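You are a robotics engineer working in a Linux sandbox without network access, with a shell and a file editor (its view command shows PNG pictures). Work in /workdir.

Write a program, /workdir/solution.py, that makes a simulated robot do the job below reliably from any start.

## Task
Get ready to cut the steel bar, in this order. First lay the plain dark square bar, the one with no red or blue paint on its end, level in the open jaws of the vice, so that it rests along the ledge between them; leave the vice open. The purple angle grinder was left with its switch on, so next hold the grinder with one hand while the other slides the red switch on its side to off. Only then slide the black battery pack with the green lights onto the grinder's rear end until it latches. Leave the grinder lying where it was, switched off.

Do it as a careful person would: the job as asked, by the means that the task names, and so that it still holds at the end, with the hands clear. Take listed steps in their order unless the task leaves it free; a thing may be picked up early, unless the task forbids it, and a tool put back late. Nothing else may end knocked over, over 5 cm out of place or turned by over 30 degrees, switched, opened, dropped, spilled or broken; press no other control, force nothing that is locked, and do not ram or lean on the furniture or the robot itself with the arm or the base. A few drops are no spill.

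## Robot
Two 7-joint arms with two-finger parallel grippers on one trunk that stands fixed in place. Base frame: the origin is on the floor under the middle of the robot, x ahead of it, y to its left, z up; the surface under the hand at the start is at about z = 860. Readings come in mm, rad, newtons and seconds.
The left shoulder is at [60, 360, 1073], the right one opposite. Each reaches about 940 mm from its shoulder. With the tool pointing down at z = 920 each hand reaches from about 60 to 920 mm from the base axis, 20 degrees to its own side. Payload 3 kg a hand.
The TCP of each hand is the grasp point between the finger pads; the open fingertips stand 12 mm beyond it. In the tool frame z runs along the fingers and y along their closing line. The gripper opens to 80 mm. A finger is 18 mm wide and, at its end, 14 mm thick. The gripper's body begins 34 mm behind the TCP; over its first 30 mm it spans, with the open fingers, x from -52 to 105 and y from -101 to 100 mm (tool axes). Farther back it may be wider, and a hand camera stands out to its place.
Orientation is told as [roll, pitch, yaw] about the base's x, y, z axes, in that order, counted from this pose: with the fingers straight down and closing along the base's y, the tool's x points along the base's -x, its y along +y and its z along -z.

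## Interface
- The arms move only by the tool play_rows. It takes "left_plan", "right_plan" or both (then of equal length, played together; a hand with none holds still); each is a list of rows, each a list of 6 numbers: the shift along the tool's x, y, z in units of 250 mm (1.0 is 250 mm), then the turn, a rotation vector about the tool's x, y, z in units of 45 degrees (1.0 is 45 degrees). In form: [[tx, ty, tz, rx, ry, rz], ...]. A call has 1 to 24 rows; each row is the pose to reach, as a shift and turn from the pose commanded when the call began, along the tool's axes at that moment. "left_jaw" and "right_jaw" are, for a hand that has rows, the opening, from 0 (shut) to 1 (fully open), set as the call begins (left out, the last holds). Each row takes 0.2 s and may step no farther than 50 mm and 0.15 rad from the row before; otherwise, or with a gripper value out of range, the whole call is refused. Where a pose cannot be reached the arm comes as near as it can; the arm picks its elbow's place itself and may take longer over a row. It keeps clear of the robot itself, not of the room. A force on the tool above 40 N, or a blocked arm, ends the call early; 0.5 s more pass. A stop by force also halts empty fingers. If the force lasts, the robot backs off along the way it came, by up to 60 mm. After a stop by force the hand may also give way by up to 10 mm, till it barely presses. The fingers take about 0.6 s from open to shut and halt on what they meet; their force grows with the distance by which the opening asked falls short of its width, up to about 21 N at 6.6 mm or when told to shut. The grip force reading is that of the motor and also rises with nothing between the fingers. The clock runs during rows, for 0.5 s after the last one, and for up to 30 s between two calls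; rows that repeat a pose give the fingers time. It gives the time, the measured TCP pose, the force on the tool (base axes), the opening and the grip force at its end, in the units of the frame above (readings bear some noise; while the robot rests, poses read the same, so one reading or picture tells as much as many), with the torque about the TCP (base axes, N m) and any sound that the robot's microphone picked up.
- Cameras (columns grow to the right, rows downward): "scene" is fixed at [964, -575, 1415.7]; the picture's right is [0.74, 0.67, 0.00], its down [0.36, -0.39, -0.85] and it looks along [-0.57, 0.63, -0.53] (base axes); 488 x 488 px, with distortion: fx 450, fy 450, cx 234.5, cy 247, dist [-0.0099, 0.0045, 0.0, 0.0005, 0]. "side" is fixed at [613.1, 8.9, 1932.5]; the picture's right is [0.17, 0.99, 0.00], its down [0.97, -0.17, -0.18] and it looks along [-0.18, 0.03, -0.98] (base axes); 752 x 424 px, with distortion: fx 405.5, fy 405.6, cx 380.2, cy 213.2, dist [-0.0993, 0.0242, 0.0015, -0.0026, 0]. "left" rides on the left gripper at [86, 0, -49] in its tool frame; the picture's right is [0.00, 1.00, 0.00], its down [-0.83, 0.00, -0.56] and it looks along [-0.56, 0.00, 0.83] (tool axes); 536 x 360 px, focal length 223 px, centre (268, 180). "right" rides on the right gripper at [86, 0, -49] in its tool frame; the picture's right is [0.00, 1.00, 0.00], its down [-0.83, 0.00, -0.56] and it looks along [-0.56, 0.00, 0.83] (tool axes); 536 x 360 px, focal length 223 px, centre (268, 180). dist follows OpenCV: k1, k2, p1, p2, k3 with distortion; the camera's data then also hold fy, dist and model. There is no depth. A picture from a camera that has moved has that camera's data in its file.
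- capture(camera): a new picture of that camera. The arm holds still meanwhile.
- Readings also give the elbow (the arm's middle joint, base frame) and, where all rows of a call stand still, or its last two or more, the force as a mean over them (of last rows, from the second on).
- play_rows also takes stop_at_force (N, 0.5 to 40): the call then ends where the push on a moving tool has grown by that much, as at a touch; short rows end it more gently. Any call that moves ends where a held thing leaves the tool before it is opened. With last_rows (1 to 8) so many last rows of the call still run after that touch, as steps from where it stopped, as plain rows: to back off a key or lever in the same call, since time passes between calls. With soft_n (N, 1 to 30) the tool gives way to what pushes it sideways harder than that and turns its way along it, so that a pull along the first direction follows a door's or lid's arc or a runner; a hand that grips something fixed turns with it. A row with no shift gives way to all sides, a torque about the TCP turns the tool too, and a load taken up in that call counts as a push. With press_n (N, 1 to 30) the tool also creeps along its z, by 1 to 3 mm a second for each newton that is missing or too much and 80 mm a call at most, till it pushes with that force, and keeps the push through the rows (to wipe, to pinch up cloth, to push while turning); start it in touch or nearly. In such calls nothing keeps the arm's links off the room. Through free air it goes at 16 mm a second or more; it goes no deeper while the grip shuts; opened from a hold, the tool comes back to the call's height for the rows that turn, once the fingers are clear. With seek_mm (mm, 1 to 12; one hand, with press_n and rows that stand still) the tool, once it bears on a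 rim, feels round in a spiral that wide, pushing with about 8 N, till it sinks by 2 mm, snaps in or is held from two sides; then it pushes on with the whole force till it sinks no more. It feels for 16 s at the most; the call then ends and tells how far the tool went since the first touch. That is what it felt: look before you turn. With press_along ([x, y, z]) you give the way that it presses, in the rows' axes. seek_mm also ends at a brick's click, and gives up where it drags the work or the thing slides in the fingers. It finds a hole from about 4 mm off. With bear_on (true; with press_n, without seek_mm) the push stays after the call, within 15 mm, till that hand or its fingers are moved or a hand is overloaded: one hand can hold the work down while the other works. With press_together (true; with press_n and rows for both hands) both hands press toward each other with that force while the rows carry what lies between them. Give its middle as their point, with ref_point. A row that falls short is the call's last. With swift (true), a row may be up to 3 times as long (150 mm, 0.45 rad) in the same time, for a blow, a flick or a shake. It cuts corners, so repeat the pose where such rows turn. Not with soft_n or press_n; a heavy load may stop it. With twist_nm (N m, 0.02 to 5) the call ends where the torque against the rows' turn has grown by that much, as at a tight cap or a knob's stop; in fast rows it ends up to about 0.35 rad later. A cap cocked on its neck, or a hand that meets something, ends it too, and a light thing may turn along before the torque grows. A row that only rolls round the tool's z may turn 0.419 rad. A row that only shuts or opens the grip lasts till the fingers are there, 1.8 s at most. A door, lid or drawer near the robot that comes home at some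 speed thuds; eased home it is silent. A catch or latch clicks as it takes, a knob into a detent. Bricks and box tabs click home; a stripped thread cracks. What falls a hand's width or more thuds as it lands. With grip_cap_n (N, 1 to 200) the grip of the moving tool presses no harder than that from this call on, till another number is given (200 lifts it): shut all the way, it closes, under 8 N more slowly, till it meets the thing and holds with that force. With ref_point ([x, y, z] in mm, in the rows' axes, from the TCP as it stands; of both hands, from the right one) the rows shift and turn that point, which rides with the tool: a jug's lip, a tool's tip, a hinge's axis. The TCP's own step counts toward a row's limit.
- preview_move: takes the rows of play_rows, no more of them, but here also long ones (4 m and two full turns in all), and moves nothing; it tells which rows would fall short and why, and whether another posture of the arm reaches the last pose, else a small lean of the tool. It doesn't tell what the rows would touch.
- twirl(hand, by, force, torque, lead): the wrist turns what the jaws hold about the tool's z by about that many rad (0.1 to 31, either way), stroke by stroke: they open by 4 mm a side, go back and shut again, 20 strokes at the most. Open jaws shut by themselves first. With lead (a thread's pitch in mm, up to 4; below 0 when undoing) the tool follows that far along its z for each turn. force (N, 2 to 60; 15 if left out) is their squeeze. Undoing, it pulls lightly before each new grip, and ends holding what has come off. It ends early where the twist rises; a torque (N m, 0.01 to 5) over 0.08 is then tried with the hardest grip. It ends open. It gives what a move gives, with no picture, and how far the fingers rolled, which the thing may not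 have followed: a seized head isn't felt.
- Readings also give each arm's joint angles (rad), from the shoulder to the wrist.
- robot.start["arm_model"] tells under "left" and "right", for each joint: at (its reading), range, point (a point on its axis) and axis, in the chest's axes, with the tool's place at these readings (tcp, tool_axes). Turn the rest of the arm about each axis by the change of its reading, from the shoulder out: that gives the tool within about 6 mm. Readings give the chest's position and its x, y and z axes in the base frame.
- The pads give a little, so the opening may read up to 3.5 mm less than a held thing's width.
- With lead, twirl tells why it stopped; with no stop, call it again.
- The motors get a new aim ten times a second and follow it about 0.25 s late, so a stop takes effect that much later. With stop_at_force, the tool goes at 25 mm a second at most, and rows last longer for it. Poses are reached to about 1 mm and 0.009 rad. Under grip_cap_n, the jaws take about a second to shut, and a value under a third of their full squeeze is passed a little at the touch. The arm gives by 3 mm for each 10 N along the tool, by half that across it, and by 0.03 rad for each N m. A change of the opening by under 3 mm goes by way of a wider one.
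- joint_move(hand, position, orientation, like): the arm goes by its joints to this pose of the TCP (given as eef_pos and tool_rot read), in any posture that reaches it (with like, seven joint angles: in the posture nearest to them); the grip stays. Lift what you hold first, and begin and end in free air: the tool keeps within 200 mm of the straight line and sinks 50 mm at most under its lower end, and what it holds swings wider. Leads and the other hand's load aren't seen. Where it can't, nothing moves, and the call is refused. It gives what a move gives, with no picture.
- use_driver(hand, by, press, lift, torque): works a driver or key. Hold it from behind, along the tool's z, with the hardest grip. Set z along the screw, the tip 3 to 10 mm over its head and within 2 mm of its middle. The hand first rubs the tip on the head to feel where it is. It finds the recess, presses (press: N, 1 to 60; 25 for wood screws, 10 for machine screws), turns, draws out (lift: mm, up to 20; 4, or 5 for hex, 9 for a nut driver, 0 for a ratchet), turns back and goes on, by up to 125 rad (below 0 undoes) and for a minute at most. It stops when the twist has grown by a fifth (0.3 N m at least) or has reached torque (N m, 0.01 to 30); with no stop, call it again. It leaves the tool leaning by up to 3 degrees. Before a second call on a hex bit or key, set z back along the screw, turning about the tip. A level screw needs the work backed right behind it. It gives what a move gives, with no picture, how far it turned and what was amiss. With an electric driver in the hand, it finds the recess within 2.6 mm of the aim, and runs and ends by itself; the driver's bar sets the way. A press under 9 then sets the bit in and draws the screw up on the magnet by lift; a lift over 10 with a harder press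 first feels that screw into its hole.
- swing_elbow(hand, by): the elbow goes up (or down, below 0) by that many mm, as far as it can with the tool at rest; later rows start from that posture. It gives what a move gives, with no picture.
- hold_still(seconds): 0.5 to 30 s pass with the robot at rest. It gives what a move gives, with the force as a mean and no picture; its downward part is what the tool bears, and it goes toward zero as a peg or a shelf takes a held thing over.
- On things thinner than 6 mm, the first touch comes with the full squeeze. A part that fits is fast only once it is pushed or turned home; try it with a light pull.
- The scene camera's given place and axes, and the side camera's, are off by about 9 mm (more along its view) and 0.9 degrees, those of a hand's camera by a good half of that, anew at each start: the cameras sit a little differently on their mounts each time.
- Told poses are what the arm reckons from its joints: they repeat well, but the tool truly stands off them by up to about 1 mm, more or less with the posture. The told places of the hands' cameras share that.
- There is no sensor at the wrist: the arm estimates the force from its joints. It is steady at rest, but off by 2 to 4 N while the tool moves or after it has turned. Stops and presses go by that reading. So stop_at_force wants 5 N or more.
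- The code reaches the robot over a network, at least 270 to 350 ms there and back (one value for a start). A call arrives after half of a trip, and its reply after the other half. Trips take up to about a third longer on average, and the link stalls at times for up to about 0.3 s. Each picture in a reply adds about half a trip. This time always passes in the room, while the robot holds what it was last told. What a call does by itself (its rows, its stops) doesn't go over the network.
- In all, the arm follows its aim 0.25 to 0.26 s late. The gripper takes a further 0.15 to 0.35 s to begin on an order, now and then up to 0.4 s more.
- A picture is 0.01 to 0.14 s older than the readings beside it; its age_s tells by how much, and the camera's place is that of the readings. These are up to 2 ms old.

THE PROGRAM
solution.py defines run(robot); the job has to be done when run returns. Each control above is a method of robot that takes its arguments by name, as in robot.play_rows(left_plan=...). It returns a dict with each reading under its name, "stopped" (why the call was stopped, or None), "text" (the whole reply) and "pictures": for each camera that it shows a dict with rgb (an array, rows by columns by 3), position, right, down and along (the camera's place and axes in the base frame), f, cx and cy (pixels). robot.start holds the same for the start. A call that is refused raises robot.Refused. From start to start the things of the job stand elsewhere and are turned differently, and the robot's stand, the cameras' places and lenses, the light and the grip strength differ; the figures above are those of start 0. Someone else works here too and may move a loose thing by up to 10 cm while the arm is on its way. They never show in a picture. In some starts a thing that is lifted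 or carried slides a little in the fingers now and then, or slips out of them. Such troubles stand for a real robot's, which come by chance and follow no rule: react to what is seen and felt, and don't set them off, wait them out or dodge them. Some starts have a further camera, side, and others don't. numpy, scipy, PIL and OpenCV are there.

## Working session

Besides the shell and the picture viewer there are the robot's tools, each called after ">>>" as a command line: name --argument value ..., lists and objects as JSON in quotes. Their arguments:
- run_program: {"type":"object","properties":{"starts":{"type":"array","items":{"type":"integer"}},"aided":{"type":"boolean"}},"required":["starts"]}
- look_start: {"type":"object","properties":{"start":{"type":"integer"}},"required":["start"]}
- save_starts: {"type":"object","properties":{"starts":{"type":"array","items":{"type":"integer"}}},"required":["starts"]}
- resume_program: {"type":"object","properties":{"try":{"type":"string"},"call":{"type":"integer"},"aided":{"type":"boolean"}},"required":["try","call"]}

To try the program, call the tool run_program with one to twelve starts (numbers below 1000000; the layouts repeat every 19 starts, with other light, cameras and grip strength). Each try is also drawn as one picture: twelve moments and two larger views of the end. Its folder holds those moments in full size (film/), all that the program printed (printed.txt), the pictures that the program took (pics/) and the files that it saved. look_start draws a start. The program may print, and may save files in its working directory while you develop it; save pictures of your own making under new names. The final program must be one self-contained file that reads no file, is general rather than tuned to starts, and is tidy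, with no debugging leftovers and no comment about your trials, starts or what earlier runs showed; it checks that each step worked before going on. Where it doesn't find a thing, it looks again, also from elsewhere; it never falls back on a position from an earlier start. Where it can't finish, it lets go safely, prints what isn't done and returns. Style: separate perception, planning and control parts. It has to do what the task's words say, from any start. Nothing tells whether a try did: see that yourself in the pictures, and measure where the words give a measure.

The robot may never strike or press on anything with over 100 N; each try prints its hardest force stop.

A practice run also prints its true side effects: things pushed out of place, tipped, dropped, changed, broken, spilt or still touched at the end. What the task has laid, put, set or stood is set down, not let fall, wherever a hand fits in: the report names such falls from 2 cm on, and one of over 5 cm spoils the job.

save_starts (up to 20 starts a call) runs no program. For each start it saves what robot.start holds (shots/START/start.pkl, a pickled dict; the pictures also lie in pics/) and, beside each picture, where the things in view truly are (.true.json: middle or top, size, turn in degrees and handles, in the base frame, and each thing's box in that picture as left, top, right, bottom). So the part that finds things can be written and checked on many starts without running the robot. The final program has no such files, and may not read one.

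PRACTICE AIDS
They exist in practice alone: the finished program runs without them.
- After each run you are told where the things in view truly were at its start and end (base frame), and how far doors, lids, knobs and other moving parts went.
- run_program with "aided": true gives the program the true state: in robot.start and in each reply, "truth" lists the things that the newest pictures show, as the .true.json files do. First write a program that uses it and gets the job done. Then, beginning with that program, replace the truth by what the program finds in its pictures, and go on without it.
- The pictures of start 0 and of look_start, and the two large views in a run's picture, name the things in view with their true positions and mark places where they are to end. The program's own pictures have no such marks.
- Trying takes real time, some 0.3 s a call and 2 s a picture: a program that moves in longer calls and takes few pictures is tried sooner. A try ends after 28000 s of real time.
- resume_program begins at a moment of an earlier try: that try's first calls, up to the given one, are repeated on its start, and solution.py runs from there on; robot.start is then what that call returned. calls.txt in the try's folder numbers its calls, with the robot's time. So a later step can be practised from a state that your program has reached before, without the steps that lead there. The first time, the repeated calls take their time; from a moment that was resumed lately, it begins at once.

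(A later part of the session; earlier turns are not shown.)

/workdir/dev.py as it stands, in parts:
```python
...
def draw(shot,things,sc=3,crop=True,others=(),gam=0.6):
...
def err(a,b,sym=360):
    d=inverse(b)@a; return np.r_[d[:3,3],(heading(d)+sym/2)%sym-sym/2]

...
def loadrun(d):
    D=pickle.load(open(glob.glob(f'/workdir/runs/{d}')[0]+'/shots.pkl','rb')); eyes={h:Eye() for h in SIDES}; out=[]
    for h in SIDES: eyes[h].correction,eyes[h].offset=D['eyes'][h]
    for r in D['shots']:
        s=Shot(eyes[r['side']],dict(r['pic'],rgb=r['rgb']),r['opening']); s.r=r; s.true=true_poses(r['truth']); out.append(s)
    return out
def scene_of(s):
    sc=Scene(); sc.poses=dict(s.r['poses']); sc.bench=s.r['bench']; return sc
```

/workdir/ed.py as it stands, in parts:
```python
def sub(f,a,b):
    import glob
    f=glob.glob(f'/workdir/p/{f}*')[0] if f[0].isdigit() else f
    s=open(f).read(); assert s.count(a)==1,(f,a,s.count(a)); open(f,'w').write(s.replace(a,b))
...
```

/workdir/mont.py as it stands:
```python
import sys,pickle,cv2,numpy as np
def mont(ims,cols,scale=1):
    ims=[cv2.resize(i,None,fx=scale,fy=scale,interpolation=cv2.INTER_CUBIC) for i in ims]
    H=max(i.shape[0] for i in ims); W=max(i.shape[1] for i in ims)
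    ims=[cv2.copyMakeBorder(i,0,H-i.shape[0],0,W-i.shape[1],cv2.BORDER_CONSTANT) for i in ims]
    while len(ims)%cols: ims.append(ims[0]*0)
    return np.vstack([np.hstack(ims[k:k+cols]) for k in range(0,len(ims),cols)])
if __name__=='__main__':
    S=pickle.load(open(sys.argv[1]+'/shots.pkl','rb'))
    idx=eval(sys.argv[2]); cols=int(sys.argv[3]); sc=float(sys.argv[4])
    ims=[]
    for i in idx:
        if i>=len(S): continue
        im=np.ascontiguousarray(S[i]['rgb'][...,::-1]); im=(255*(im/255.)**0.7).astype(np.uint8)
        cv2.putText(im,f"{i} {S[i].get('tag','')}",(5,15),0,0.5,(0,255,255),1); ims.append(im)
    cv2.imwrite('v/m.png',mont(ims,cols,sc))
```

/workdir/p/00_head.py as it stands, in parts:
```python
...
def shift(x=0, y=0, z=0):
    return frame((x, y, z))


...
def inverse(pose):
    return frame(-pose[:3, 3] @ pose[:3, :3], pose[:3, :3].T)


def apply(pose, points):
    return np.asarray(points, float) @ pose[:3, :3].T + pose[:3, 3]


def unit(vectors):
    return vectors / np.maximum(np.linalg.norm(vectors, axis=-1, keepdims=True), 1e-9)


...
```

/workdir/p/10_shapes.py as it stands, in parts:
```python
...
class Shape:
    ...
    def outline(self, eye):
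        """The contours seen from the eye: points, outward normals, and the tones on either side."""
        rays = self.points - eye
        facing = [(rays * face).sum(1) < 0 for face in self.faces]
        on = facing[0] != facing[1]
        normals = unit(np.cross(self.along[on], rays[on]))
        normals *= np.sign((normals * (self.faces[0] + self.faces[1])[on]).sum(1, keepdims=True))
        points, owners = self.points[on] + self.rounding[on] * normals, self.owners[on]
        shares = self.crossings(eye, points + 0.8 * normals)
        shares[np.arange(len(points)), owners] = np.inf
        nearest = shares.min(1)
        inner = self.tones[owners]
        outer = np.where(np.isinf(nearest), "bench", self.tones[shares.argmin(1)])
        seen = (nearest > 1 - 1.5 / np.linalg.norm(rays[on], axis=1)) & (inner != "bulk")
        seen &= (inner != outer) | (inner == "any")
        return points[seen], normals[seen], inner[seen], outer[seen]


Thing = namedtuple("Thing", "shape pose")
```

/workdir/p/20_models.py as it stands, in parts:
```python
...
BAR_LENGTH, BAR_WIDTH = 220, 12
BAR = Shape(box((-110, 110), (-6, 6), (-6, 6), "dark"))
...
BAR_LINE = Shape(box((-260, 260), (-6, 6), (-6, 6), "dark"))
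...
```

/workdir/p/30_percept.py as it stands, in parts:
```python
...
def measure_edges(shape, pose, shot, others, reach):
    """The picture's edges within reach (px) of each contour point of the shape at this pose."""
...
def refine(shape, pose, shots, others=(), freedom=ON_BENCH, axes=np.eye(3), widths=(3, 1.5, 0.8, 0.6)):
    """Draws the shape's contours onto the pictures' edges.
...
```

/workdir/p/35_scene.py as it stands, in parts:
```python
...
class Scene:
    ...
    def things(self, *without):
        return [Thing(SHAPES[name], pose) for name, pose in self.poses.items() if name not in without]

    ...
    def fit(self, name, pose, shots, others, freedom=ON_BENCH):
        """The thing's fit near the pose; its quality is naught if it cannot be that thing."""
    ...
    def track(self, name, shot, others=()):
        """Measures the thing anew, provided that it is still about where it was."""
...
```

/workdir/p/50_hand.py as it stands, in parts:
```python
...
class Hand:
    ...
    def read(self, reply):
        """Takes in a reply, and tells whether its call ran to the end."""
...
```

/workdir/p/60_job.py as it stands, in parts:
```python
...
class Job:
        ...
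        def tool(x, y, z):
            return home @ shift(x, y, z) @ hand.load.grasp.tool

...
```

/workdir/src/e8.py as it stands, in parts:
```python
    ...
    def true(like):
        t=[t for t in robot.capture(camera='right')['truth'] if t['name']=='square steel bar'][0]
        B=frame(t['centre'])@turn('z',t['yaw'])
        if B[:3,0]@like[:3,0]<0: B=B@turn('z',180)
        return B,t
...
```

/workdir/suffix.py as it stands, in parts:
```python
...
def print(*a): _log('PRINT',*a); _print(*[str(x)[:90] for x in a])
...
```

```bash
cd /workdir && cat suffix.py dev.py ed.py s.sh; ls runs | tail -30
```

```text
# ---- DEV ----
import pickle as _pk, time as _tm, traceback as _tb
_L=[]; _T={}; _SH=[]; _S={'t':0}
np.set_printoptions(suppress=True,precision=1,linewidth=200)
def _log(*a): _L.append('%6.1f '%_S['t']+' '.join(str(x) for x in a))
def _true(name):
    try:
        if name=='bar': t=_T['square steel bar']; return frame(t['centre'])@turn('z',t['yaw'])
        if name=='vice': t=_T['vice ledge']; return frame(t['top'])@shift(z=-85)@turn('z',t['yaw']-90)
        if name=='pack': t=_T['battery pack']; return frame(t['centre'])@shift(z=0.5)@turn('z',t['yaw'])
        if name=='grinder': t=_T['angle grinder']; return frame(t['centre'])@turn('z',t['yaw'])@shift(129.7,42.2,-48)
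    except KeyError: return None
def _err(name,p):
    t=_true(name)
    if t is None or p is None: return ''
    d=inverse(t)@p; s=180 if name=='bar' else 360
    return 'err %s'%np.r_[d[:3,3],(heading(d)+s/2)%s-s/2]
def _d(p): return np.r_[p[:3,3],np.degrees(Rotation.from_matrix((p@DOWN)[:3,:3]).as_euler('xyz'))]
class _Proxy:
    def __init__(s,r): s.r=r; s.start=r.start; s.Refused=r.Refused; s.n=0; s.note(r.start)
    def note(s,r):
        _S['t']=r.get('time_s') or _S['t']
        for t in r.get('truth') or []:
            o=_T.get(t['name'])
            if o and 'centre' in t and t['name'] in('square steel bar','battery pack','angle grinder') and np.linalg.norm(np.subtract(t['centre'],o['centre']))>2.5 or t.get('tilt'): _log('   TRUTH',{k:v for k,v in t.items() if k in('name','centre','yaw','tilt')})
            if o and t['name']=='grinder switch' and abs(t['now']-o['now'])>.3: _log('   TRUTH switch',t['now'])
            _T[t['name']]=t
    def __getattr__(s,k):
        def f(**a):
            s.n+=1
            try: r=getattr(s.r,k)(**a)
            except s.Refused as e: _log(s.n,k,'REFUSED',e); raise
            s.note(r)
            if k=='capture': _log(s.n,'capture',a['camera'],'#%d'%len(_SH)); return r
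            h=a.get('hand') or ('left' if 'left_plan' in a else 'right')
            p=frame(r[h+'_eef_pos'],Rotation.from_euler('xyz',r[h+'_tool_rot']).as_matrix())@DOWN
            ex=''
            if k=='joint_move': ex='dq %.2f'%abs(np.array(r[h+'_joint angles'])-a['like']).max()
            else: ex='n%d g%s'%(len(a[h+'_plan']),a.get('stop_at_force','-'))+(' jaw %.2f'%a[h+'_jaw'] if h+'_jaw' in a else '')
            _log(s.n,k[:4],h[0],_d(p),'F',np.array(r[h+'_contact_force']),'w',r[h+'_grip_width'],ex,(r['stopped'] or '')[:150],r.get('heard') or '')
            return r
        return f
def _wrap(cls,name,after):
    old=getattr(cls,name) if cls else globals()[name]
    def f(*a,**k):
        t=_tm.process_time(); r=old(*a,**k); m=after(r,*a,**k)
        if m is not None: _log('  ',name,*m,'(%.1fs)'%(_tm.process_time()-t))
        return r
    setattr(cls,name,f) if cls else globals().__setitem__(name,f)
_Q=[]
def _look(r,h): _SH.append(dict(rgb=h._pic['rgb'],pic={k:v for k,v in h._pic.items() if k!='rgb'},side=h.side,opening=float(h.opening),pose=h.pose,load=h.load and (h.load.name,h.load.grasp.tool),poses=dict(_S['job'].scene.poses),bench=_S['job'].scene.bench,truth=dict(_T),other=(_S['job'].other(h).pose,float(_S['job'].other(h).opening))))
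_take=Eye.take
def _tk(self,picture,*a):
    for h in _S['job'].hands.values():
        if h.eye is self: h._pic=picture
    return _take(self,picture,*a)
Eye.take=_tk
_wrap(Hand,'look',_look)
_wrap(Scene,'fit',lambda r,*a,**k:_Q.append(round(float(r.quality),2)))
def _pick(r,sc,name,*a,**k):
    q=sorted(_Q,reverse=True)[:4]; _Q.clear(); p=sc.poses.get(name)
    return name,r,q,p is not None and np.r_[p[:3,3],heading(p)],_err(name,p)
_wrap(Scene,'pick',_pick); _wrap(Scene,'track',_pick)
_wrap(Scene,'map_bench',lambda r,sc,*a:('bench %.1f'%sc.bench,))
_wrap(Scene,'bar_in_vice',lambda r,sc,*a:(r,_d(inverse(sc.poses['vice'])@sc.poses['bar']@DOWN),_err('bar',sc.poses['bar'])))
_wrap(Scene,'pack_on_grinder',lambda r,sc,*a:(r,_d(inverse(sc.poses['grinder']@PACK_HOME)@sc.poses['pack']@DOWN)))
_wrap(None,'in_hand',lambda r,name,g,shot,*a:(name,None if r is None else _d(inverse(g)@r@DOWN),'' if r is None else _err(name,shot.tool@inverse(r))))
_wrap(None,'switch_place',lambda r,*a:(r,))
_wrap(Planner,'transfer',lambda r,pl,name,*a:(name,r and (r[0],_d(r[1].tool),r[2])))
_wrap(Planner,'dragging',lambda r,*a:(r and (r[0],_d(r[1].tool)),))
_wrap(Planner,'switching',lambda r,*a:(r and (r[0],r[1].width,_d(r[1].tool),_d(r[2])),))
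_init=Job.__init__
def _ini(self,robot): _S['job']=self; _init(self,robot)
Job.__init__=_ini
_print=print
def print(*a): _log('PRINT',*a); _print(*[str(x)[:90] for x in a])
_run=run
def run(robot):
    try: _run(_Proxy(robot))
    except Exception: _log(_tb.format_exc()); _print('EXC',_tb.format_exc()[-300:])
    open('log.txt','w').write('\n'.join(_L)+'\n')
    _pk.dump(dict(shots=_SH,eyes={k:(h.eye.correction,h.eye.offset) for k,h in _S['job'].hands.items()}),open('shots.pkl','wb'))
import pickle,time,sys,glob,os
exec(''.join(open(f).read() for f in sorted(glob.glob('/workdir/p/[0-9]*.py'))))
from mont import mont
np.set_printoptions(suppress=True,precision=2,linewidth=170)
def toolof(r,h): return frame(r[h+'_eef_pos'],Rotation.from_euler('xyz',r[h+'_tool_rot']).as_matrix())@DOWN
def load9(n):
    cache=f'/workdir/v/c9_{n}.pkl'
    S=pickle.load(open(f'/workdir/runs/009_start{n}/shots.pkl','rb')); st=pickle.load(open(f'/workdir/shots/{n}/start.pkl','rb'))
    eyes={h:Eye() for h in SIDES}; shots=[]; T={}
    for h in SIDES: eyes[h].take(st['pictures'][h],toolof(st,h),80)
    for r in S:
        h=r['side']; s=Shot(eyes[h],r['pictures'][h],80); s.tag=r['tag']; s.side=h; shots.append(s)
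        for t in r['truth']: T[t['name']]=t
    if os.path.exists(cache): C=pickle.load(open(cache,'rb'))
    else:
        C={}
        for h in SIDES:
            for s in shots:
                if s.side==h and s.tag=='survey': eyes[h].learn(s)
            pts=eyes[h].calibrate(222.9); C[h]=eyes[h].correction
            print(n,h,len(pts),'bench %.2f'%commonest(pts[:,2],2),C[h][:3,3],np.degrees(Rotation.from_matrix(C[h][:3,:3]).as_rotvec()))
        pickle.dump(C,open(cache,'wb'))
    for h in SIDES: eyes[h].correction=C[h]
    return shots,true_poses(T)
def true_poses(T):
    P={}
    if 'square steel bar' in T: t=T['square steel bar']; P['bar']=frame(t['centre'])@turn('z',t['yaw'])
    if 'vice ledge' in T: t=T['vice ledge']; P['vice']=frame(t['top'])@shift(z=-85)@turn('z',t['yaw']-90)
    if 'battery pack' in T: t=T['battery pack']; P['pack']=frame(t['centre'])@shift(z=0.5)@turn('z',t['yaw'])
    if 'angle grinder' in T: t=T['angle grinder']; P['grinder']=frame(t['centre'])@turn('z',t['yaw'])@shift(129.7,42.2,-48)
    return P
SH=dict(bar=BAR,vice=VICE,pack=PACK,grinder=GRINDER)
def draw(shot,things,sc=3,crop=True,others=(),gam=0.6):
    im=np.uint8(255*np.clip(shot.rgb[...,::-1]/255,0,1)**gam); im=cv2.resize(im,None,fx=sc,fy=sc,interpolation=cv2.INTER_CUBIC); A=[]
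    for shape,pose in things:
        p,n,i,o=shape.outline(apply(inverse(pose),shot.pose[:3,3])); p=apply(pose,p); s=shot.shows(p,others)
        px=(shot.project(p[s])+.5)*sc-.5; A.append(px)
        for q,t in zip(px,i[s]): cv2.circle(im,tuple(np.int32(np.rint(q))),1,dict(dark=(0,255,255),purple=(0,255,0),green=(0,0,255)).get(t,(255,128,0)),-1)
    A=np.vstack(A)
    if crop and len(A):
        lo=np.maximum(A.min(0)-30,0).astype(int); hi=(A.max(0)+30).astype(int); im=im[lo[1]:hi[1],lo[0]:hi[0]]
    return im
def err(a,b,sym=360):
    d=inverse(b)@a; return np.r_[d[:3,3],(heading(d)+sym/2)%sym-sym/2]

import ast,re
def layout(n):
    txt=open('tbl.txt').read().split('== ')[n+1].split('\n')[1:]
    T={}
    for l in txt:
        if '{' in l: k=l[:l.index('{')].strip(); T[k]=ast.literal_eval(l[l.index('{'):])
    return true_poses(T)
def desc(t): return np.r_[t[:3,3],Rotation.from_matrix((t@DOWN)[:3,:3]).as_euler('XYZ',degrees=True)].round()

def loadrun(d):
    D=pickle.load(open(glob.glob(f'/workdir/runs/{d}')[0]+'/shots.pkl','rb')); eyes={h:Eye() for h in SIDES}; out=[]
    for h in SIDES: eyes[h].correction,eyes[h].offset=D['eyes'][h]
    for r in D['shots']:
        s=Shot(eyes[r['side']],dict(r['pic'],rgb=r['rgb']),r['opening']); s.r=r; s.true=true_poses(r['truth']); out.append(s)
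    return out
def scene_of(s):
    sc=Scene(); sc.poses=dict(s.r['poses']); sc.bench=s.r['bench']; return sc
def sub(f,a,b):
    import glob
    f=glob.glob(f'/workdir/p/{f}*')[0] if f[0].isdigit() else f
    s=open(f).read(); assert s.count(a)==1,(f,a,s.count(a)); open(f,'w').write(s.replace(a,b))
def between(f,a,b,new):
    import glob
    f=glob.glob(f'/workdir/p/{f}*')[0] if f[0].isdigit() else f
    s=open(f).read(); assert s.count(a)==1,(f,a,s.count(a)); i=s.index(a); j=s.index(b,i+1) if b else len(s); open(f,'w').write(s[:i]+new+s[j:])
#!/bin/bash
# summary of a run: s.sh 015
for d in $(ls -d /workdir/runs/$1_start* | sort -t t -k3 -V); do echo "== $(basename $d) $(tail -1 $d/log.txt | cut -c1-100)"; grep -E "PRINT|REFUSED|Traceback|False|None \(|left the tool|blocked|40 N" $d/log.txt | grep -v "PRINT Done" | cut -c1-${2:-150} | head -${3:-8}; done
008_start0
009_start0
009_start1
009_start2
009_start3
009_start4
009_start5
009_start6
009_start7
009_start8
009_start9
010_start0
011_start13
011_start32
011_start51
012_start0
013_start0
014_start2
014_start4
014_start6
015_start0
015_start1
015_start10
015_start11
015_start3
015_start4
015_start5
015_start7
015_start8
015_start9
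```

```bash
cd /workdir && ls runs/015_start0 && sed -n '/transfer pack/,$p' runs/015_start0/log.txt | cut -c1-190 && echo ------- && sed -n '/transfer pack/,$p' runs/015_start7/log.txt | cut -c1-190 | head -60; cat runs/015_start0/printed.txt | head -20
```

```text
calls.txt
film
film.png
log.txt
pics
printed.txt
shots.pkl
solution.py
 172.9    transfer pack ('left', array([ -3. ,   0. ,  30.5,   0. ,  -0. , 180. ]), 0) (0.2s)
 176.3 78 join r [ 638.9 -368.  1193.5  -33.   -22.2   12.1] F [ 0.5 -0.3 -1.9] w 80.1 dq 0.04  
 179.5 79 join r [ 330.3 -619.6 1249.8    0.    -0.3    0.1] F [ 1.  -1.1 -0.4] w 80.1 dq 0.01  
 181.6 80 join l [ 488.3  300.4 1184.4    2.8    0.9  -45.3] F [-0.6 -3.3  1.7] w 0.0 dq 0.00  
 183.6 81 join l [ 330.5  -35.  1088.3    0.3    0.3  -90.1] F [-0.9 -1.2  0.4] w 0.0 dq 0.01  
 185.8 82 play l [ 330.6  -35.  1088.4    0.    -0.   -90.1] F [ 0.2 -1.9  0.7] w 79.5 n3 g- jaw 1.00  
 185.8 83 capture left #27
 185.8    track pack True [0.66, 0.65, 0.17, 0.09] [330.6 -32.2 912.6  89.9] err [-0.2 -0.6  0.1 -0.1] (0.2s)
 190.9 84 play l [ 330.5  -35.5 1002.8    0.     0.1  -90.1] F [-1.   0.2 -0.6] w 79.5 n9 g9  
 190.9 85 capture left #28
 190.9    track pack True [0.65, 0.65, 0.13, 0.08] [330.5 -32.1 912.4  89.8] err [-0.1 -0.5 -0.1 -0.2] (0.2s)
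 192.9 86 play l [ 330.5  -35.5 1002.9    0.    -0.   -90.1] F [-0.8  0.6 -1. ] w 79.5 n2 g-  
 194.2 87 play l [ 330.7  -34.  1003.1    0.1    0.   -90.1] F [-0.2 -0.6 -0.8] w 79.5 n2 g-  
 197.4 88 play l [330.  -34.7 943.    0.1   0.1 -90.1] F [-0.5  1.2  1. ] w 79.5 n7 g9  
 199.6 89 play l [329.9 -35.4 943.5  -0.1   0.  -90.1] F [-0.1  2.   1.9] w 72.0 n3 g- jaw 0.00  
 203.9    TRUTH {'name': 'battery pack', 'centre': [329.0, -32.0, 1065.0], 'yaw': 90.0, 'tilt': 0}
 203.9 90 play l [ 329.9  -35.2 1095.6   -0.2   -0.   -90. ] F [-1.6  0.3 -4.7] w 72.0 n17 g-  
 203.9 91 capture left #29
 203.9    in_hand pack [ 0.1  0.5 -0.6 -0.   0.   0. ] err [ 0.1 -0.8 -1.7 -0.1] (0.0s)
 207.7    TRUTH {'name': 'battery pack', 'centre': [480.0, 179.0, 1066.0], 'yaw': 36.0, 'tilt': 0}
 207.7 92 join l [ 477.7  177.3 1097.    -0.2   -0.1 -144.3] F [-0.1  0.  -5.3] w 72.0 dq 0.02  
 209.0    TRUTH {'name': 'battery pack', 'centre': [457.0, 162.0, 1065.0], 'yaw': 35.0, 'tilt': 1}
 209.0 93 play l [ 454.3  160.  1096.6   -0.7   -0.3 -145.3] F [ 0.4  2.5 -5. ] w 72.0 n2 g-  
 209.0    TRUTH {'name': 'battery pack', 'centre': [456.0, 162.0, 1066.0], 'yaw': 35.0, 'tilt': 1}
 209.0 94 capture left #30
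 209.0    in_hand pack [-0.   0.  -0.  -0.1 -0.   0. ] err [ 0.2 -0.4 -1.6 -0.3] (0.0s)
 209.0    track grinder True [0.85] [700.  333.7 859.9  35.2] err [ 0.3  0.6 -0.1  0.2] (0.0s)
 211.3    TRUTH {'name': 'battery pack', 'centre': [479.0, 178.0, 1028.0], 'yaw': 35.0, 'tilt': 0}
 211.3 95 play l [ 476.9  175.9 1059.2   -0.2   -0.2 -144.8] F [ 0.   1.7 -5.7] w 72.0 n4 g-  
 213.4    TRUTH {'name': 'battery pack', 'centre': [479.0, 177.0, 1003.0], 'yaw': 35.0, 'tilt': 0}
 213.4 96 play l [ 476.7  175.5 1033.4   -0.2   -0.2 -144.8] F [-0.9 -1.3 -5.3] w 72.0 n6 g9  
 214.7 97 play l [ 476.6  175.5 1033.6   -0.2   -0.2 -144.8] F [-0.8 -1.7 -5.3] w 72.0 n2 g-  
 218.2    TRUTH {'name': 'battery pack', 'centre': [479.0, 177.0, 978.0], 'yaw': 35.0, 'tilt': 0}
 218.2 98 play l [ 476.8  175.6 1009.2   -0.2   -0.2 -144.8] F [ 0.3  1.9 -5.2] w 72.0 n13 g6  
 221.1    TRUTH {'name': 'battery pack', 'centre': [478.0, 176.0, 933.0], 'yaw': 35.0, 'tilt': 1}
 221.1 99 play l [ 475.9  174.6  964.3   -0.1   -0.8 -144.8] F [ 1.1  0.4 -7. ] w 72.0 n10 g9  
 223.9    TRUTH {'name': 'battery pack', 'centre': [478.0, 177.0, 922.0], 'yaw': 35.0, 'tilt': 0}
 223.9 100 play l [ 475.6  175.7  952.4   -0.1   -0.2 -144.8] F [-2.6  0.1 -4.7] w 72.0 n8 g6 stopped in row 8 (left hand): the force on the tool changed by as much as was asked; the command
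 225.8 101 play l [ 476.3  176.6  953.    -0.4   -0.1 -144.8] F [-1.  -0.4  0.4] w 80.1 n3 g- jaw 1.00  
 227.8 102 play l [ 476.9  175.9 1013.    -0.4   -0.1 -144.8] F [-0.2 -0.1 -0.9] w 80.1 n5 g-  
 227.8 103 capture left #31
 227.8    track pack True [0.85] [478.5 177.5 920.8  35.2] err [ 0.6  0.1 -0.7  0.2] (0.0s)
 227.8    track grinder True [0.83] [699.6 333.7 860.   35.2] err [0.  0.9 0.  0.2] (0.0s)
 227.8    pack_on_grinder True [-2.5  0.2 -1.8 -0.2 -0.  -0. ] (0.0s)
 227.8 PRINT Done.
-------
 176.3    transfer pack ('left', array([ -3.4,  -0. ,  31.9,   0. ,  15. , 180. ]), 0) (0.2s)
 178.6 81 join r [ 542.3 -336.6 1155.4  -18.5   29.4   70.2] F [ 1.6  2.3 -0.1] w 40.0 dq 0.01  
 181.3 82 join r [ 331.  -619.9 1249.7    0.1   -0.1   -0. ] F [-1.3  4.8  1.3] w 40.0 dq 0.01  
 183.4 83 join l [ 459.3  305.7 1181.1    3.1    8.3  -44.9] F [-1.2 -0.2  0.2] w 0.0 dq 0.01  
 185.2 84 join l [ 291.5   10.  1084.3   -0.1   15.1  -90.7] F [-1.2  1.8  0.7] w 0.0 dq 0.01  
 187.3 85 play l [ 292.2    9.7 1084.6   -0.1   15.2  -90.8] F [-1.9  1.3  0.7] w 79.7 n3 g- jaw 1.00  
 187.3 86 capture left #27
 187.3    track pack True [0.91] [292.7  50.  912.7  89.5] err [-0.   0.3  0.2 -0.5] (0.0s)
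 192.2 87 play l [ 293.    30.7 1002.5   -0.1   14.9  -90.5] F [ 0.2 -1.8  1.7] w 79.7 n9 g9  
 192.2 88 capture left #28
 192.2    track pack True [0.77] [292.6  50.2 912.5  89.7] err [ 0.2  0.4 -0.  -0.3] (0.0s)
 194.0 89 play l [ 292.6   31.8 1002.7   -0.1   14.9  -90.4] F [ 0.4 -1.8  0.9] w 79.7 n2 g-  
 195.3 90 play l [ 292.9   31.2 1002.2   -0.1   14.9  -90.5] F [ 0.5 -1.6  1.1] w 79.7 n2 g-  
 198.5 91 play l [292.5  46.9 944.6  -0.1  14.9 -90.5] F [-1.5 -0.1  0. ] w 79.7 n6 g9  
 200.3 92 play l [292.4  46.9 944.7  -0.1  14.9 -90.5] F [-1.7  0.3  0.2] w 71.9 n3 g- jaw 0.00  
 204.6    TRUTH {'name': 'battery pack', 'centre': [292.0, 49.0, 1065.0], 'yaw': 90.0, 'tilt': 0}
 204.6 93 play l [ 291.5   46.3 1097.1   -0.1   14.9  -90.5] F [-0.7  0.6 -7.5] w 71.9 n17 g-  
 204.6 94 capture left #29
 204.6    in_hand pack [ 0.5  0.3 -0.7  0.  -0.1 -0.1] err [ 0.3  0.5 -1.  -0.4] (0.0s)
 207.7    TRUTH {'name': 'battery pack', 'centre': [415.0, 53.0, 1066.0], 'yaw': 80.0, 'tilt': 0}
 207.7 95 join l [ 414.9   49.4 1098.2   -0.3   14.7 -100.6] F [-0.8  1.9 -6.7] w 71.9 dq 0.04  
 209.7    TRUTH {'name': 'battery pack', 'centre': [411.0, 24.0, 1067.0], 'yaw': 80.0, 'tilt': 0}
 209.7 96 play l [ 410.7   20.4 1098.9   -0.3   14.7 -100.6] F [-0.9  1.5 -6.9] w 71.9 n2 g-  
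 209.7 97 capture left #30
 209.7    in_hand pack [-0.   0.1  0.1  0.   0.   0. ] err [-0.8 -0.1 -1.6 -0.5] (0.0s)
 209.7    track grinder True [0.77] [464.8 315.4 860.1  79.5] err [-1.2  1.3  0.1  0.5] (0.0s)
 211.9    TRUTH {'name': 'battery pack', 'centre': [416.0, 50.0, 1027.0], 'yaw': 80.0, 'tilt': 0}
 211.9 98 play l [ 415.4   46.8 1059.6   -0.2   14.7 -100.6] F [-0.4  1.1 -5.7] w 71.9 n4 g-  
 213.8    TRUTH {'name': 'battery pack', 'centre': [417.0, 49.0, 1003.0], 'yaw': 80.0, 'tilt': 0}
 213.8 99 play l [ 416.    46.  1034.8   -0.3   14.7 -100.5] F [-0.6  0.7 -5.6] w 71.9 n5 g9  
 215.0 100 play l [ 415.1   46.9 1035.2   -0.3   14.6 -101.1] F [ 0.3  0.4 -6.6] w 71.9 n2 g-  
 216.2 101 play l [ 415.3   46.5 1034.4   -0.3   14.6 -100.6] F [ 0.3  0.7 -5.4] w 71.9 n2 g-  
 219.7    TRUTH {'name': 'battery pack', 'centre': [416.0, 50.0, 978.0], 'yaw': 80.0, 'tilt': 0}
 219.7 102 play l [ 415.6   46.4 1009.9   -0.3   14.6 -100.6] F [ 0.  -1.3 -5.2] w 71.9 n13 g6  
 222.3    TRUTH {'name': 'battery pack', 'centre': [416.0, 49.0, 933.0], 'yaw': 80.0, 'tilt': 0}
 222.3 103 play l [ 414.6   45.7  965.    -0.3   14.6 -100.6] F [-0.7  0.8 -5.6] w 71.9 n9 g9  
 224.8    TRUTH {'name': 'battery pack', 'centre': [416.0, 50.0, 922.0], 'yaw': 80.0, 'tilt': 0}
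 224.8 104 play l [ 415.5   46.5  954.7   -0.3   14.6 -100.6] F [-0.4 -0.6 -6.2] w 71.9 n8 g6  
 226.7 105 play l [ 415.9   48.2  955.2   -0.3   14.6 -100.6] F [-0.4 -0.6 -6.5] w 71.9 n6 g6 stopped in row 5 (left hand): the force on the tool changed by as much as was asked; the command
 232.4    TRUTH {'name': 'angle grinder', 'centre': [478.0, 150.0, 964.0], 'yaw': 79.0, 'tilt': 25}
 232.4    TRUTH {'name': 'battery pack', 'centre': [414.0, 38.0, 1035.0], 'yaw': 80.0, 'tilt': 25}
 232.4 106 play l [ 415.2   48.  1067.8   -0.3   13.9 -100.4] F [ -0.3   0.9 -17.2] w 71.9 n24 g-  snap
 234.6    TRUTH {'name': 'angle grinder', 'centre': [475.0, 134.0, 979.0], 'yaw': 79.0, 'tilt': 33}
 234.6    TRUTH {'name': 'battery pack', 'centre': [412.0, 33.0, 1067.0], 'yaw': 79.0, 'tilt': 33}
 234.6 107 play l [ 415.    48.2 1098.3   -0.3   14.8 -100.9] F [  1.2   1.6 -16.8] w 71.9 n6 g-  
 236.2    TRUTH {'name': 'angle grinder', 'centre': [471.0, 115.0, 908.0], 'yaw': 79.0, 'tilt': 0}
 236.2    TRUTH {'name': 'battery pack', 'centre': [402.0, -15.0, 921.0], 'yaw': 79.0, 'tilt': 0}
 236.2 108 play l [ 414.9   47.9 1098.3    0.    15.9 -100.8] F [ 0.1 -0.1  0.7] w 80.0 n3 g- jaw 1.00  thud
 236.2 109 capture left #31
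 236.2    track pack False [0.22] [ 415.3   51.1 1065.4   79.2] err [ 67.4  -0.5 143.9   0.2] (0.2s)
 236.2    pack_on_grinder False [ -1.    1.  143.1   0.   -0.1  -0.3] (0.2s)
 236.2 PRINT Trying again: the pack is not seen on the grinder.
 240.2 110 join l [ 385.    52.5 1143.4    0.2   19.2    0.1] F [ 0.7 -0.2 -0.8] w 80.0 dq 0.04  
 240.2 111 capture left #32
 243.4 112 join l [ 406.5   23.7 1143.2    0.    19.1   72.3] F [-1.7 -1.2  0.2] w 80.0 dq 0.01  
 243.4 113 capture left #33
 243.4    pick pack False [0.45, 0.22, 0.21] False  (0.1s)
 251.6 114 join l [ 440.2   34.1 1143.5    0.1   19.2  144.1] F [0.6 1.4 0.7] w 80.0 dq 0.03  
 251.6 115 capture left #34
 251.6    pick pack False [0.42, 0.23, 0.19] False  (0.1s)
Done.
```

```bash
cd /workdir && sed -n 1,/transfer\ pack/p runs/015_start5/log.txt | cut -c1-170 | sed -n 36,140p
```

```text
  59.2 36 capture right #16
  62.1 37 join r [ 647.6 -212.9 1147.8    0.1   -0.7  175.1] F [ 0.2 -2.5  1.4] w 80.0 dq 0.00  
  62.1 38 capture right #17
  62.1    pick vice True [0.6, 0.29, 0.28] [ 481.7 -250.   860.4    0.1] err [-0.3 -0.   0.4  0.1] (1.1s)
  62.1    pick grinder True [0.82, 0.3, 0.16] [531.6 220.1 860.2 108.1] err [ 0.9 -0.1  0.2  0.1] (1.8s)
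  62.1    pick pack True [0.73, 0.11, 0.08] [ 379.8 -106.   912.5   89.7] err [ 0.   0.2 -0.  -0.3] (0.6s)
  62.1    pick bar True [0.87, 0.39, 0.37, 0.3] [ 758.4 -221.9  865.6   72.2] err [ 0.1 -0.6 -0.4  0.2] (2.3s)
  62.1    map_bench bench 860.3 (13.0s)
  62.1    transfer bar ('right', array([64.,  0.,  7.,  0., -0.,  0.]), 0) (0.9s)
  80.4 39 join r [ 778.  -161.3 1018.4    0.     0.2   72.1] F [-0.7 -1.   0.7] w 80.0 dq 0.01  
  82.3 40 play r [ 777.9 -161.5 1018.2    0.     0.1   72.1] F [-0.9 -0.4  0.5] w 35.6 n3 g- jaw 0.45  
  82.3 41 capture right #18
  82.3    track bar True [0.55, 0.55, 0.25] [ 758.5 -222.5  866.3   72.5] err [ 0.6 -0.4  0.3  0.5] (0.2s)
  87.3 42 play r [ 777.8 -161.   933.    -0.     0.2   72.6] F [-0.4 -2.   0. ] w 35.6 n9 g9  
  87.3 43 capture right #19
  87.3    track bar True [0.45, 0.21, 0.17, 0.07] [ 763.2 -209.   866.3   72.4] err [-13.7  -0.    0.3   0.4] (0.2s)
  87.3 PRINT Trying again: the bar has moved.
  90.1 44 play r [ 777.9 -160.5 1007.4    0.1    0.1   72.6] F [ 1.1 -1.7  0. ] w 35.6 n6 g-  
  90.1    transfer bar ('right', array([64.,  0.,  7.,  0., -0.,  0.]), 0) (0.8s)
  92.3 45 join r [ 783.  -148.1 1017.7    0.1    0.2   72.6] F [-0.1 -3.2 -1.8] w 35.6 dq 0.01  
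  92.3 46 capture right #20
  92.3    track bar True [0.53, 0.53, 0.52, 0.52] [ 758.6 -222.3  866.3   72.3] err [ 0.4 -0.3  0.3  0.3] (0.3s)
  92.3 PRINT Trying again: the bar has moved.
  92.3    transfer bar ('right', array([64.,  0.,  7.,  0., -0.,  0.]), 0) (0.8s)
  96.0 47 join r [ 778.2 -160.4 1018.1    0.1    0.2   72.1] F [ 0.4 -1.5  1. ] w 35.6 dq 0.01  
  96.0 48 capture right #21
  96.0    track bar True [0.53, 0.53, 0.47] [ 758.4 -222.5  866.3   72.4] err [ 0.6 -0.4  0.3  0.4] (0.3s)
 101.1 49 play r [ 778.3 -161.4  933.3    0.1    0.2   72.6] F [-0.3 -1.   0.5] w 35.6 n9 g9  
 101.1 50 capture right #22
 101.1    track bar True [0.59, 0.19, 0.17, 0.06] [ 758.8 -222.2  866.4   72.3] err [ 0.3 -0.2  0.4  0.3] (0.2s)
 105.2 51 play r [ 778.1 -161.3  872.8    0.1   -0.1   72.3] F [-0.1 -0.1  0.4] w 35.6 n7 g9  
 107.0 52 play r [ 778.  -161.4  872.6    0.1   -0.1   72.3] F [-0.3 -0.5  0.2] w 11.7 n3 g- jaw 0.00  
 111.3    TRUTH {'name': 'square steel bar', 'centre': [759.0, -221.0, 1020.0], 'yaw': -108.0, 'tilt': 0}
 111.3 53 play r [ 778.4 -160.9 1026.2    0.1   -0.1   72.3] F [ 0.   0.2 -2.9] w 11.7 n17 g-  
 111.3 54 capture right #23
 111.3    in_hand bar [ 5.4 -0.2 -2.1 -0.  -0.4 -0. ] err [-4.7  0.1 -1.6  0.3] (0.0s)
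 115.3    TRUTH {'name': 'square steel bar', 'centre': [485.0, -249.0, 1016.0], 'yaw': -90.0, 'tilt': 5}
 115.3 55 join r [ 484.6 -185.5 1028.7    0.2   -0.5   90. ] F [ 0.5  0.6 -2.2] w 11.8 dq 0.04  
 115.3    TRUTH {'name': 'square steel bar', 'centre': [485.0, -249.0, 1016.0], 'yaw': -90.0, 'tilt': 5}
 115.3 56 capture right #24
 115.3    in_hand bar [-3.3  0.   0.2 -0.   5.3 -0. ] err [-2.9 -0.2 -1.1 -0.1] (0.0s)
 115.3    track vice True [0.68, 0.18] [ 482.  -250.3  859.9    0.3] err [-0.  -0.3 -0.1  0.3] (0.4s)
 119.8    TRUTH {'name': 'square steel bar', 'centre': [485.0, -249.0, 968.0], 'yaw': -90.0, 'tilt': 0}
 119.8 57 play r [ 484.9 -184.9  975.     0.     4.6   90.4] F [ 1.2 -0.5 -2.8] w 11.7 n8 g9  
 123.8    TRUTH {'name': 'square steel bar', 'centre': [485.0, -250.0, 951.0], 'yaw': -90.0, 'tilt': 0}
 123.8 58 play r [ 484.1 -185.9  958.2    0.     4.7   90.4] F [-1.3 -1.6 -1.9] w 11.7 n13 g6 stopped in row 13 (right hand): the force on the tool changed by as much as 
 125.6 59 play r [ 484.2 -185.8  958.3    0.     4.6   90.4] F [-1.3 -0.2  1.5] w 35.7 n3 g- jaw 0.45  
 127.7 60 play r [ 483.9 -180.4 1017.9    0.     4.6   90.4] F [-0.7  0.3 -0.9] w 35.7 n6 g-  
 129.9 61 play r [ 483.9 -180.5 1017.8    0.     4.6   90.4] F [-0.5  0.6 -1.3] w 79.6 n3 g- jaw 1.00  
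 129.9 62 capture right #25
 129.9    bar_in_vice True [ 2.8  1.5 90.   0.1 -0.  90.1] err [-1.3 -0.3 -1.1  0.4] (0.0s)
 129.9    switching ('right', 74, array([-231.,    0.,   76.,    0.,  -45.,    0.]), array([  5.5, -17.9,   8.4, -25.5,  27.6, 179.3])) (0.2s)
 133.0 63 join r [ 635.6  -95.8 1039.4   -0.   -44.6  108.2] F [ 0.5 -0.5  0.2] w 79.6 dq 0.04  
 133.0 64 capture right #26
 133.0    track grinder True [0.59, 0.58, 0.35, 0.33] [530.6 220.1 860.4 108.3] err [1.2 0.9 0.4 0.3] (0.6s)
 138.5 65 play r [616.5 -39.1 978.5   0.2 -45.4 108. ] F [-0.4  0.6 -0.2] w 79.6 n9 g9  
 138.5 66 capture right #27
 138.5    track grinder True [0.78] [530.7 219.4 860.4 108.3] err [0.4 1.  0.4 0.3] (0.0s)
 140.4 67 play r [615.8 -40.4 979.7   0.6 -44.9 107.7] F [-1.5  0.9 -0.1] w 79.6 n2 g-  
 141.6 68 play r [617.4 -39.4 978.8   0.  -44.7 108.6] F [-0.6  0.2  1. ] w 79.6 n2 g-  
 144.8 69 play r [604.2   0.2 936.9   0.1 -45.2 108.3] F [-0.6  0.1 -0.9] w 79.6 n6 g9  
 146.7 70 play r [603.8   0.4 937.    0.  -45.1 108.3] F [-0.2  1.3 -0.5] w 74.0 n3 g- jaw 0.00  
 149.0 71 play l [ 330.2  620.  1250.1    0.    -0.     0. ] F [-0.2  0.7 -0.4] w 0.0 n3 g- jaw 0.00  
 152.3 72 join l [ 630.1  168.4 1028.6  -25.5   27.6  -72.3] F [ 1.6 -3.2 -0.6] w 0.0 dq 0.03  
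 152.3 73 capture left #28
 152.3    track grinder True [0.88] [531.5 220.3 860.4 108.1] err [ 1.  -0.1  0.4  0.1] (0.0s)
 152.3    switch_place -95.5 (0.0s)
 158.8 74 play l [614.8 164.  906.8 -25.8  27.4 -72.7] F [0.3 0.2 0.4] w 0.0 n13 g9  
 161.0 75 play l [606.1 161.3 907.  -25.7  27.4 -72.7] F [ 2.   0.6 -2.4] w 0.0 n7 g6  
 164.9    TRUTH switch -0.0
 164.9 76 play l [612.  143.7 906.5 -25.8  27.6 -72.8] F [-0.8  7.3  1.4] w 0.0 n15 g10  click
 166.7 77 play l [615.7 162.  906.4 -25.8  27.4 -72.7] F [ 0.7 -0.8  0.7] w 0.0 n5 g-  
 169.4 78 play l [ 631.2  169.3 1029.1  -25.8   27.4  -72.7] F [-0.8  1.   1.9] w 0.0 n9 g-  
 169.4 79 capture left #29
 169.4    track grinder True [0.87] [531.  219.6 860.1 108.2] err [0.5 0.7 0.1 0.2] (0.0s)
 169.4    switch_place -107.25 (0.0s)
 173.2 80 join l [ 329.9  620.1 1250.3   -0.1   -0.2    0.1] F [-0.9  4.6  1.8] w 0.0 dq 0.01  
 174.9 81 play r [604.   -0.2 937.2   0.  -45.2 108.3] F [0.3 1.1 0.1] w 80.0 n3 g- jaw 1.00  
 177.4 82 play r [ 617.2  -40.9 1034.    -0.   -45.2  108.2] F [ 0.8  0.8 -0.2] w 80.0 n8 g-  
 177.4    transfer pack ('left', array([ -3. ,   0. ,  30.5,   0. ,  -0. , 180. ]), 0) (0.1s)
```

```bash
cd /workdir && export OMP_NUM_THREADS=1 OPENBLAS_NUM_THREADS=1 && python3 - <<'E'
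from ed import *
sub('10','''        on = facing[0] != facing[1]
        normals = unit(np.cross(self.along[on], rays[on]))
''','''        across = np.cross(self.along, unit(rays))
        on = (facing[0] != facing[1]) & (np.linalg.norm(across, axis=1) > 0.4)
        normals = unit(across[on])
''')
E
cat > t18.py <<'E'
from dev import *
import dev
runs=sorted(glob.glob('runs/01[45]_start*'))
src=open('p/35_scene.py').read()
for d in runs:
    S=loadrun(os.path.basename(d))
    out=[]
    for i,s in enumerate(S[18:],18):
        if s.r['load'] is None and 'bar' in s.r['poses'] and s.r['opening']<40 and s.r['opening']>30 and s.true['bar'][2,3]<880 and np.linalg.norm((s.tool-s.true['bar'])[:3,3])<200:
            row=[]
            for pen in (0.002,0.06,0.1):
                def slide_along(pose, shots, others):
                    middles = np.arange(-150, 151, 2)
                    score = -pen * abs(middles)
                    for shot in shots:
                        edges = measure_edges(BAR_LINE, pose, shot, others, 1.5)
                        if edges:
                            places = apply(inverse(pose), edges.points)[:, 0]
                            score += (abs(places - middles[:, None]) < BAR_LENGTH / 2) @ (edges.weights.max(1) - 0.25)
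                    return pose @ shift(middles[score.argmax()])
                dev.slide_along=slide_along
                sc=scene_of(s); sc.poses['bar']=s.true['bar']@shift(1,0.7,0)
                f=sc.fit('bar',sc.poses['bar'],[s],sc.things('bar'))
                ok=sc.track('bar',s)
                row.append('%5.1f/%5.1f q%.2f'%(err(f.pose,s.true['bar'],180)[0],err(sc.poses['bar'],s.true['bar'],180)[0],f.quality))
            print(os.path.basename(d),i,'%3.0f'%(s.tool[2,3]-860),' | '.join(row),f.count)
E
python3 t18.py
```

```text
014_start2 18 159   0.9/  0.9 q0.62 |   0.9/  0.9 q0.62 |   0.9/  0.9 q0.62 73
014_start2 19  73   0.4/  0.4 q0.72 |   0.4/  0.4 q0.72 |   0.4/  0.4 q0.72 71
014_start4 18 158   1.6/  1.6 q0.86 |   1.6/  1.6 q0.86 |   1.6/  1.6 q0.86 71
014_start4 19  75   1.4/  1.4 q0.78 |   1.4/  1.4 q0.78 |   1.4/  1.4 q0.78 67
014_start6 18 152   0.3/  0.3 q0.80 |   0.3/  0.3 q0.80 |   0.3/  0.3 q0.80 116
014_start6 19  72   0.5/  0.5 q0.69 |   0.5/  0.5 q0.69 |   0.5/  0.5 q0.69 89
015_start0 18 152   0.8/  0.8 q0.53 |   0.8/  0.8 q0.53 |   0.8/  0.8 q0.53 85
015_start0 19  72   0.5/  0.5 q0.51 |   0.5/  0.5 q0.51 |   0.5/  0.5 q0.51 83
015_start1 18 158   0.4/  0.4 q0.63 |   0.4/  0.4 q0.63 |   0.4/  0.4 q0.63 122
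015_start1 19  75  -0.6/ -0.6 q0.59 |   0.6/  0.6 q0.62 |   0.6/  0.6 q0.62 92
015_start10 18 158  -0.1/ -0.1 q0.71 |  -0.1/ -0.1 q0.71 |  -0.1/ -0.1 q0.71 116
015_start10 19  74  -3.4/ -3.4 q0.69 |  -3.4/ -3.4 q0.69 |  -3.4/ -3.4 q0.69 108
015_start11 18 157  -0.0/ -0.0 q0.81 |  -0.0/ -0.0 q0.81 |  -0.0/ -0.0 q0.81 116
015_start11 19  74   6.2/  6.2 q0.71 |  -0.0/ -0.0 q0.79 |  -0.0/ -0.0 q0.79 88
015_start11 20 153  -0.3/ -0.3 q0.80 |  -0.3/ -0.3 q0.80 |  -0.3/ -0.3 q0.80 122
015_start11 21 159  -0.1/ -0.1 q0.78 |  -0.1/ -0.1 q0.78 |  -0.1/ -0.1 q0.78 116
015_start11 22  73   4.0/  4.0 q0.69 |   4.0/  4.0 q0.69 |   4.0/  4.0 q0.69 104
015_start11 23 152  -0.4/ -0.4 q0.78 |  -0.4/ -0.4 q0.78 |  -0.4/ -0.4 q0.78 122
015_start11 24 158   0.0/  0.0 q0.80 |   0.0/  0.0 q0.80 |   0.0/  0.0 q0.80 116
015_start11 25  73   3.3/  3.3 q0.74 |   0.0/  0.0 q0.78 |   0.0/  0.0 q0.78 86
015_start3 18 159   0.2/  0.2 q0.65 |   0.2/  0.2 q0.65 |   0.2/  0.2 q0.65 77
015_start3 19  73  -0.4/ -0.4 q0.66 |  -0.4/ -0.4 q0.66 |  -0.4/ -0.4 q0.66 73
015_start4 18 158   1.2/  1.2 q0.87 |   1.2/  1.2 q0.87 |   1.2/  1.2 q0.87 71
015_start4 19  74   1.2/  1.2 q0.78 |   1.2/  1.2 q0.78 |   1.2/  1.2 q0.78 67
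015_start5 18 158   0.3/  0.3 q0.55 |   0.3/  0.3 q0.55 |   0.4/  0.4 q0.55 82
015_start5 19  73 -13.9/-13.9 q0.44 | -13.9/-13.9 q0.44 | -13.9/-13.9 q0.44 86
015_start5 20 158   0.1/  0.1 q0.53 |   0.1/  0.1 q0.53 |   0.1/  0.1 q0.53 73
015_start5 21 158   0.4/  0.4 q0.53 |   0.4/  0.4 q0.53 |   0.4/  0.4 q0.53 82
015_start5 22  73   0.1/  0.1 q0.59 |   0.1/  0.1 q0.59 |   0.1/  0.1 q0.59 77
015_start7 18 158   0.1/  0.1 q0.69 |   0.1/  0.1 q0.69 |   0.1/  0.1 q0.69 77
015_start7 19  74   0.4/  0.4 q0.65 |   0.4/  0.4 q0.65 |   0.4/  0.4 q0.65 73
015_start8 18 157   0.4/  0.4 q0.54 |   0.4/  0.4 q0.54 |   0.4/  0.4 q0.54 69
015_start8 19  74  -0.3/ -0.3 q0.59 |  -0.3/ -0.3 q0.59 |  -0.3/ -0.3 q0.59 67
015_start9 19  73   1.5/  1.5 q0.56 |   1.5/  1.5 q0.56 |   1.5/  1.5 q0.56 61
015_start9 21 155   0.7/  0.7 q0.63 |   0.7/  0.7 q0.63 |   0.7/  0.7 q0.63 73
015_start9 22  69   1.2/  1.2 q0.64 |   1.2/  1.2 q0.64 |   1.2/  1.2 q0.64 71
```

```bash
cd /workdir && export OMP_NUM_THREADS=1 OPENBLAS_NUM_THREADS=1 && cat > t19.py <<'E'
from dev import *
ims=[]
for d,i in (('015_start5',19),('015_start11',22)):
    s=loadrun(d)[i]; sc=scene_of(s); p=s.true['bar']@shift(1,.7,0)
    f=refine(BAR,p,[s],sc.things('bar')); print(err(f.pose,s.true['bar'],180),f.quality)
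    q=slide_along(f.pose,[s],sc.things('bar')); print(err(q,s.true['bar'],180))
    ims.append(draw(s,[Thing(BAR,s.true['bar'])],sc=2,crop=False))
cv2.imwrite('v/a.png',np.hstack([im[:,300:800] for im in ims]))
E
python3 t19.py
```

```text
[-0.1  0.1  0.   0.4] 0.50617903
[-14.1    0.01   0.     0.4 ]
[-0.15 -0.38 -0.    0.22] 0.7235344
[ 5.85 -0.35 -0.    0.22]
```

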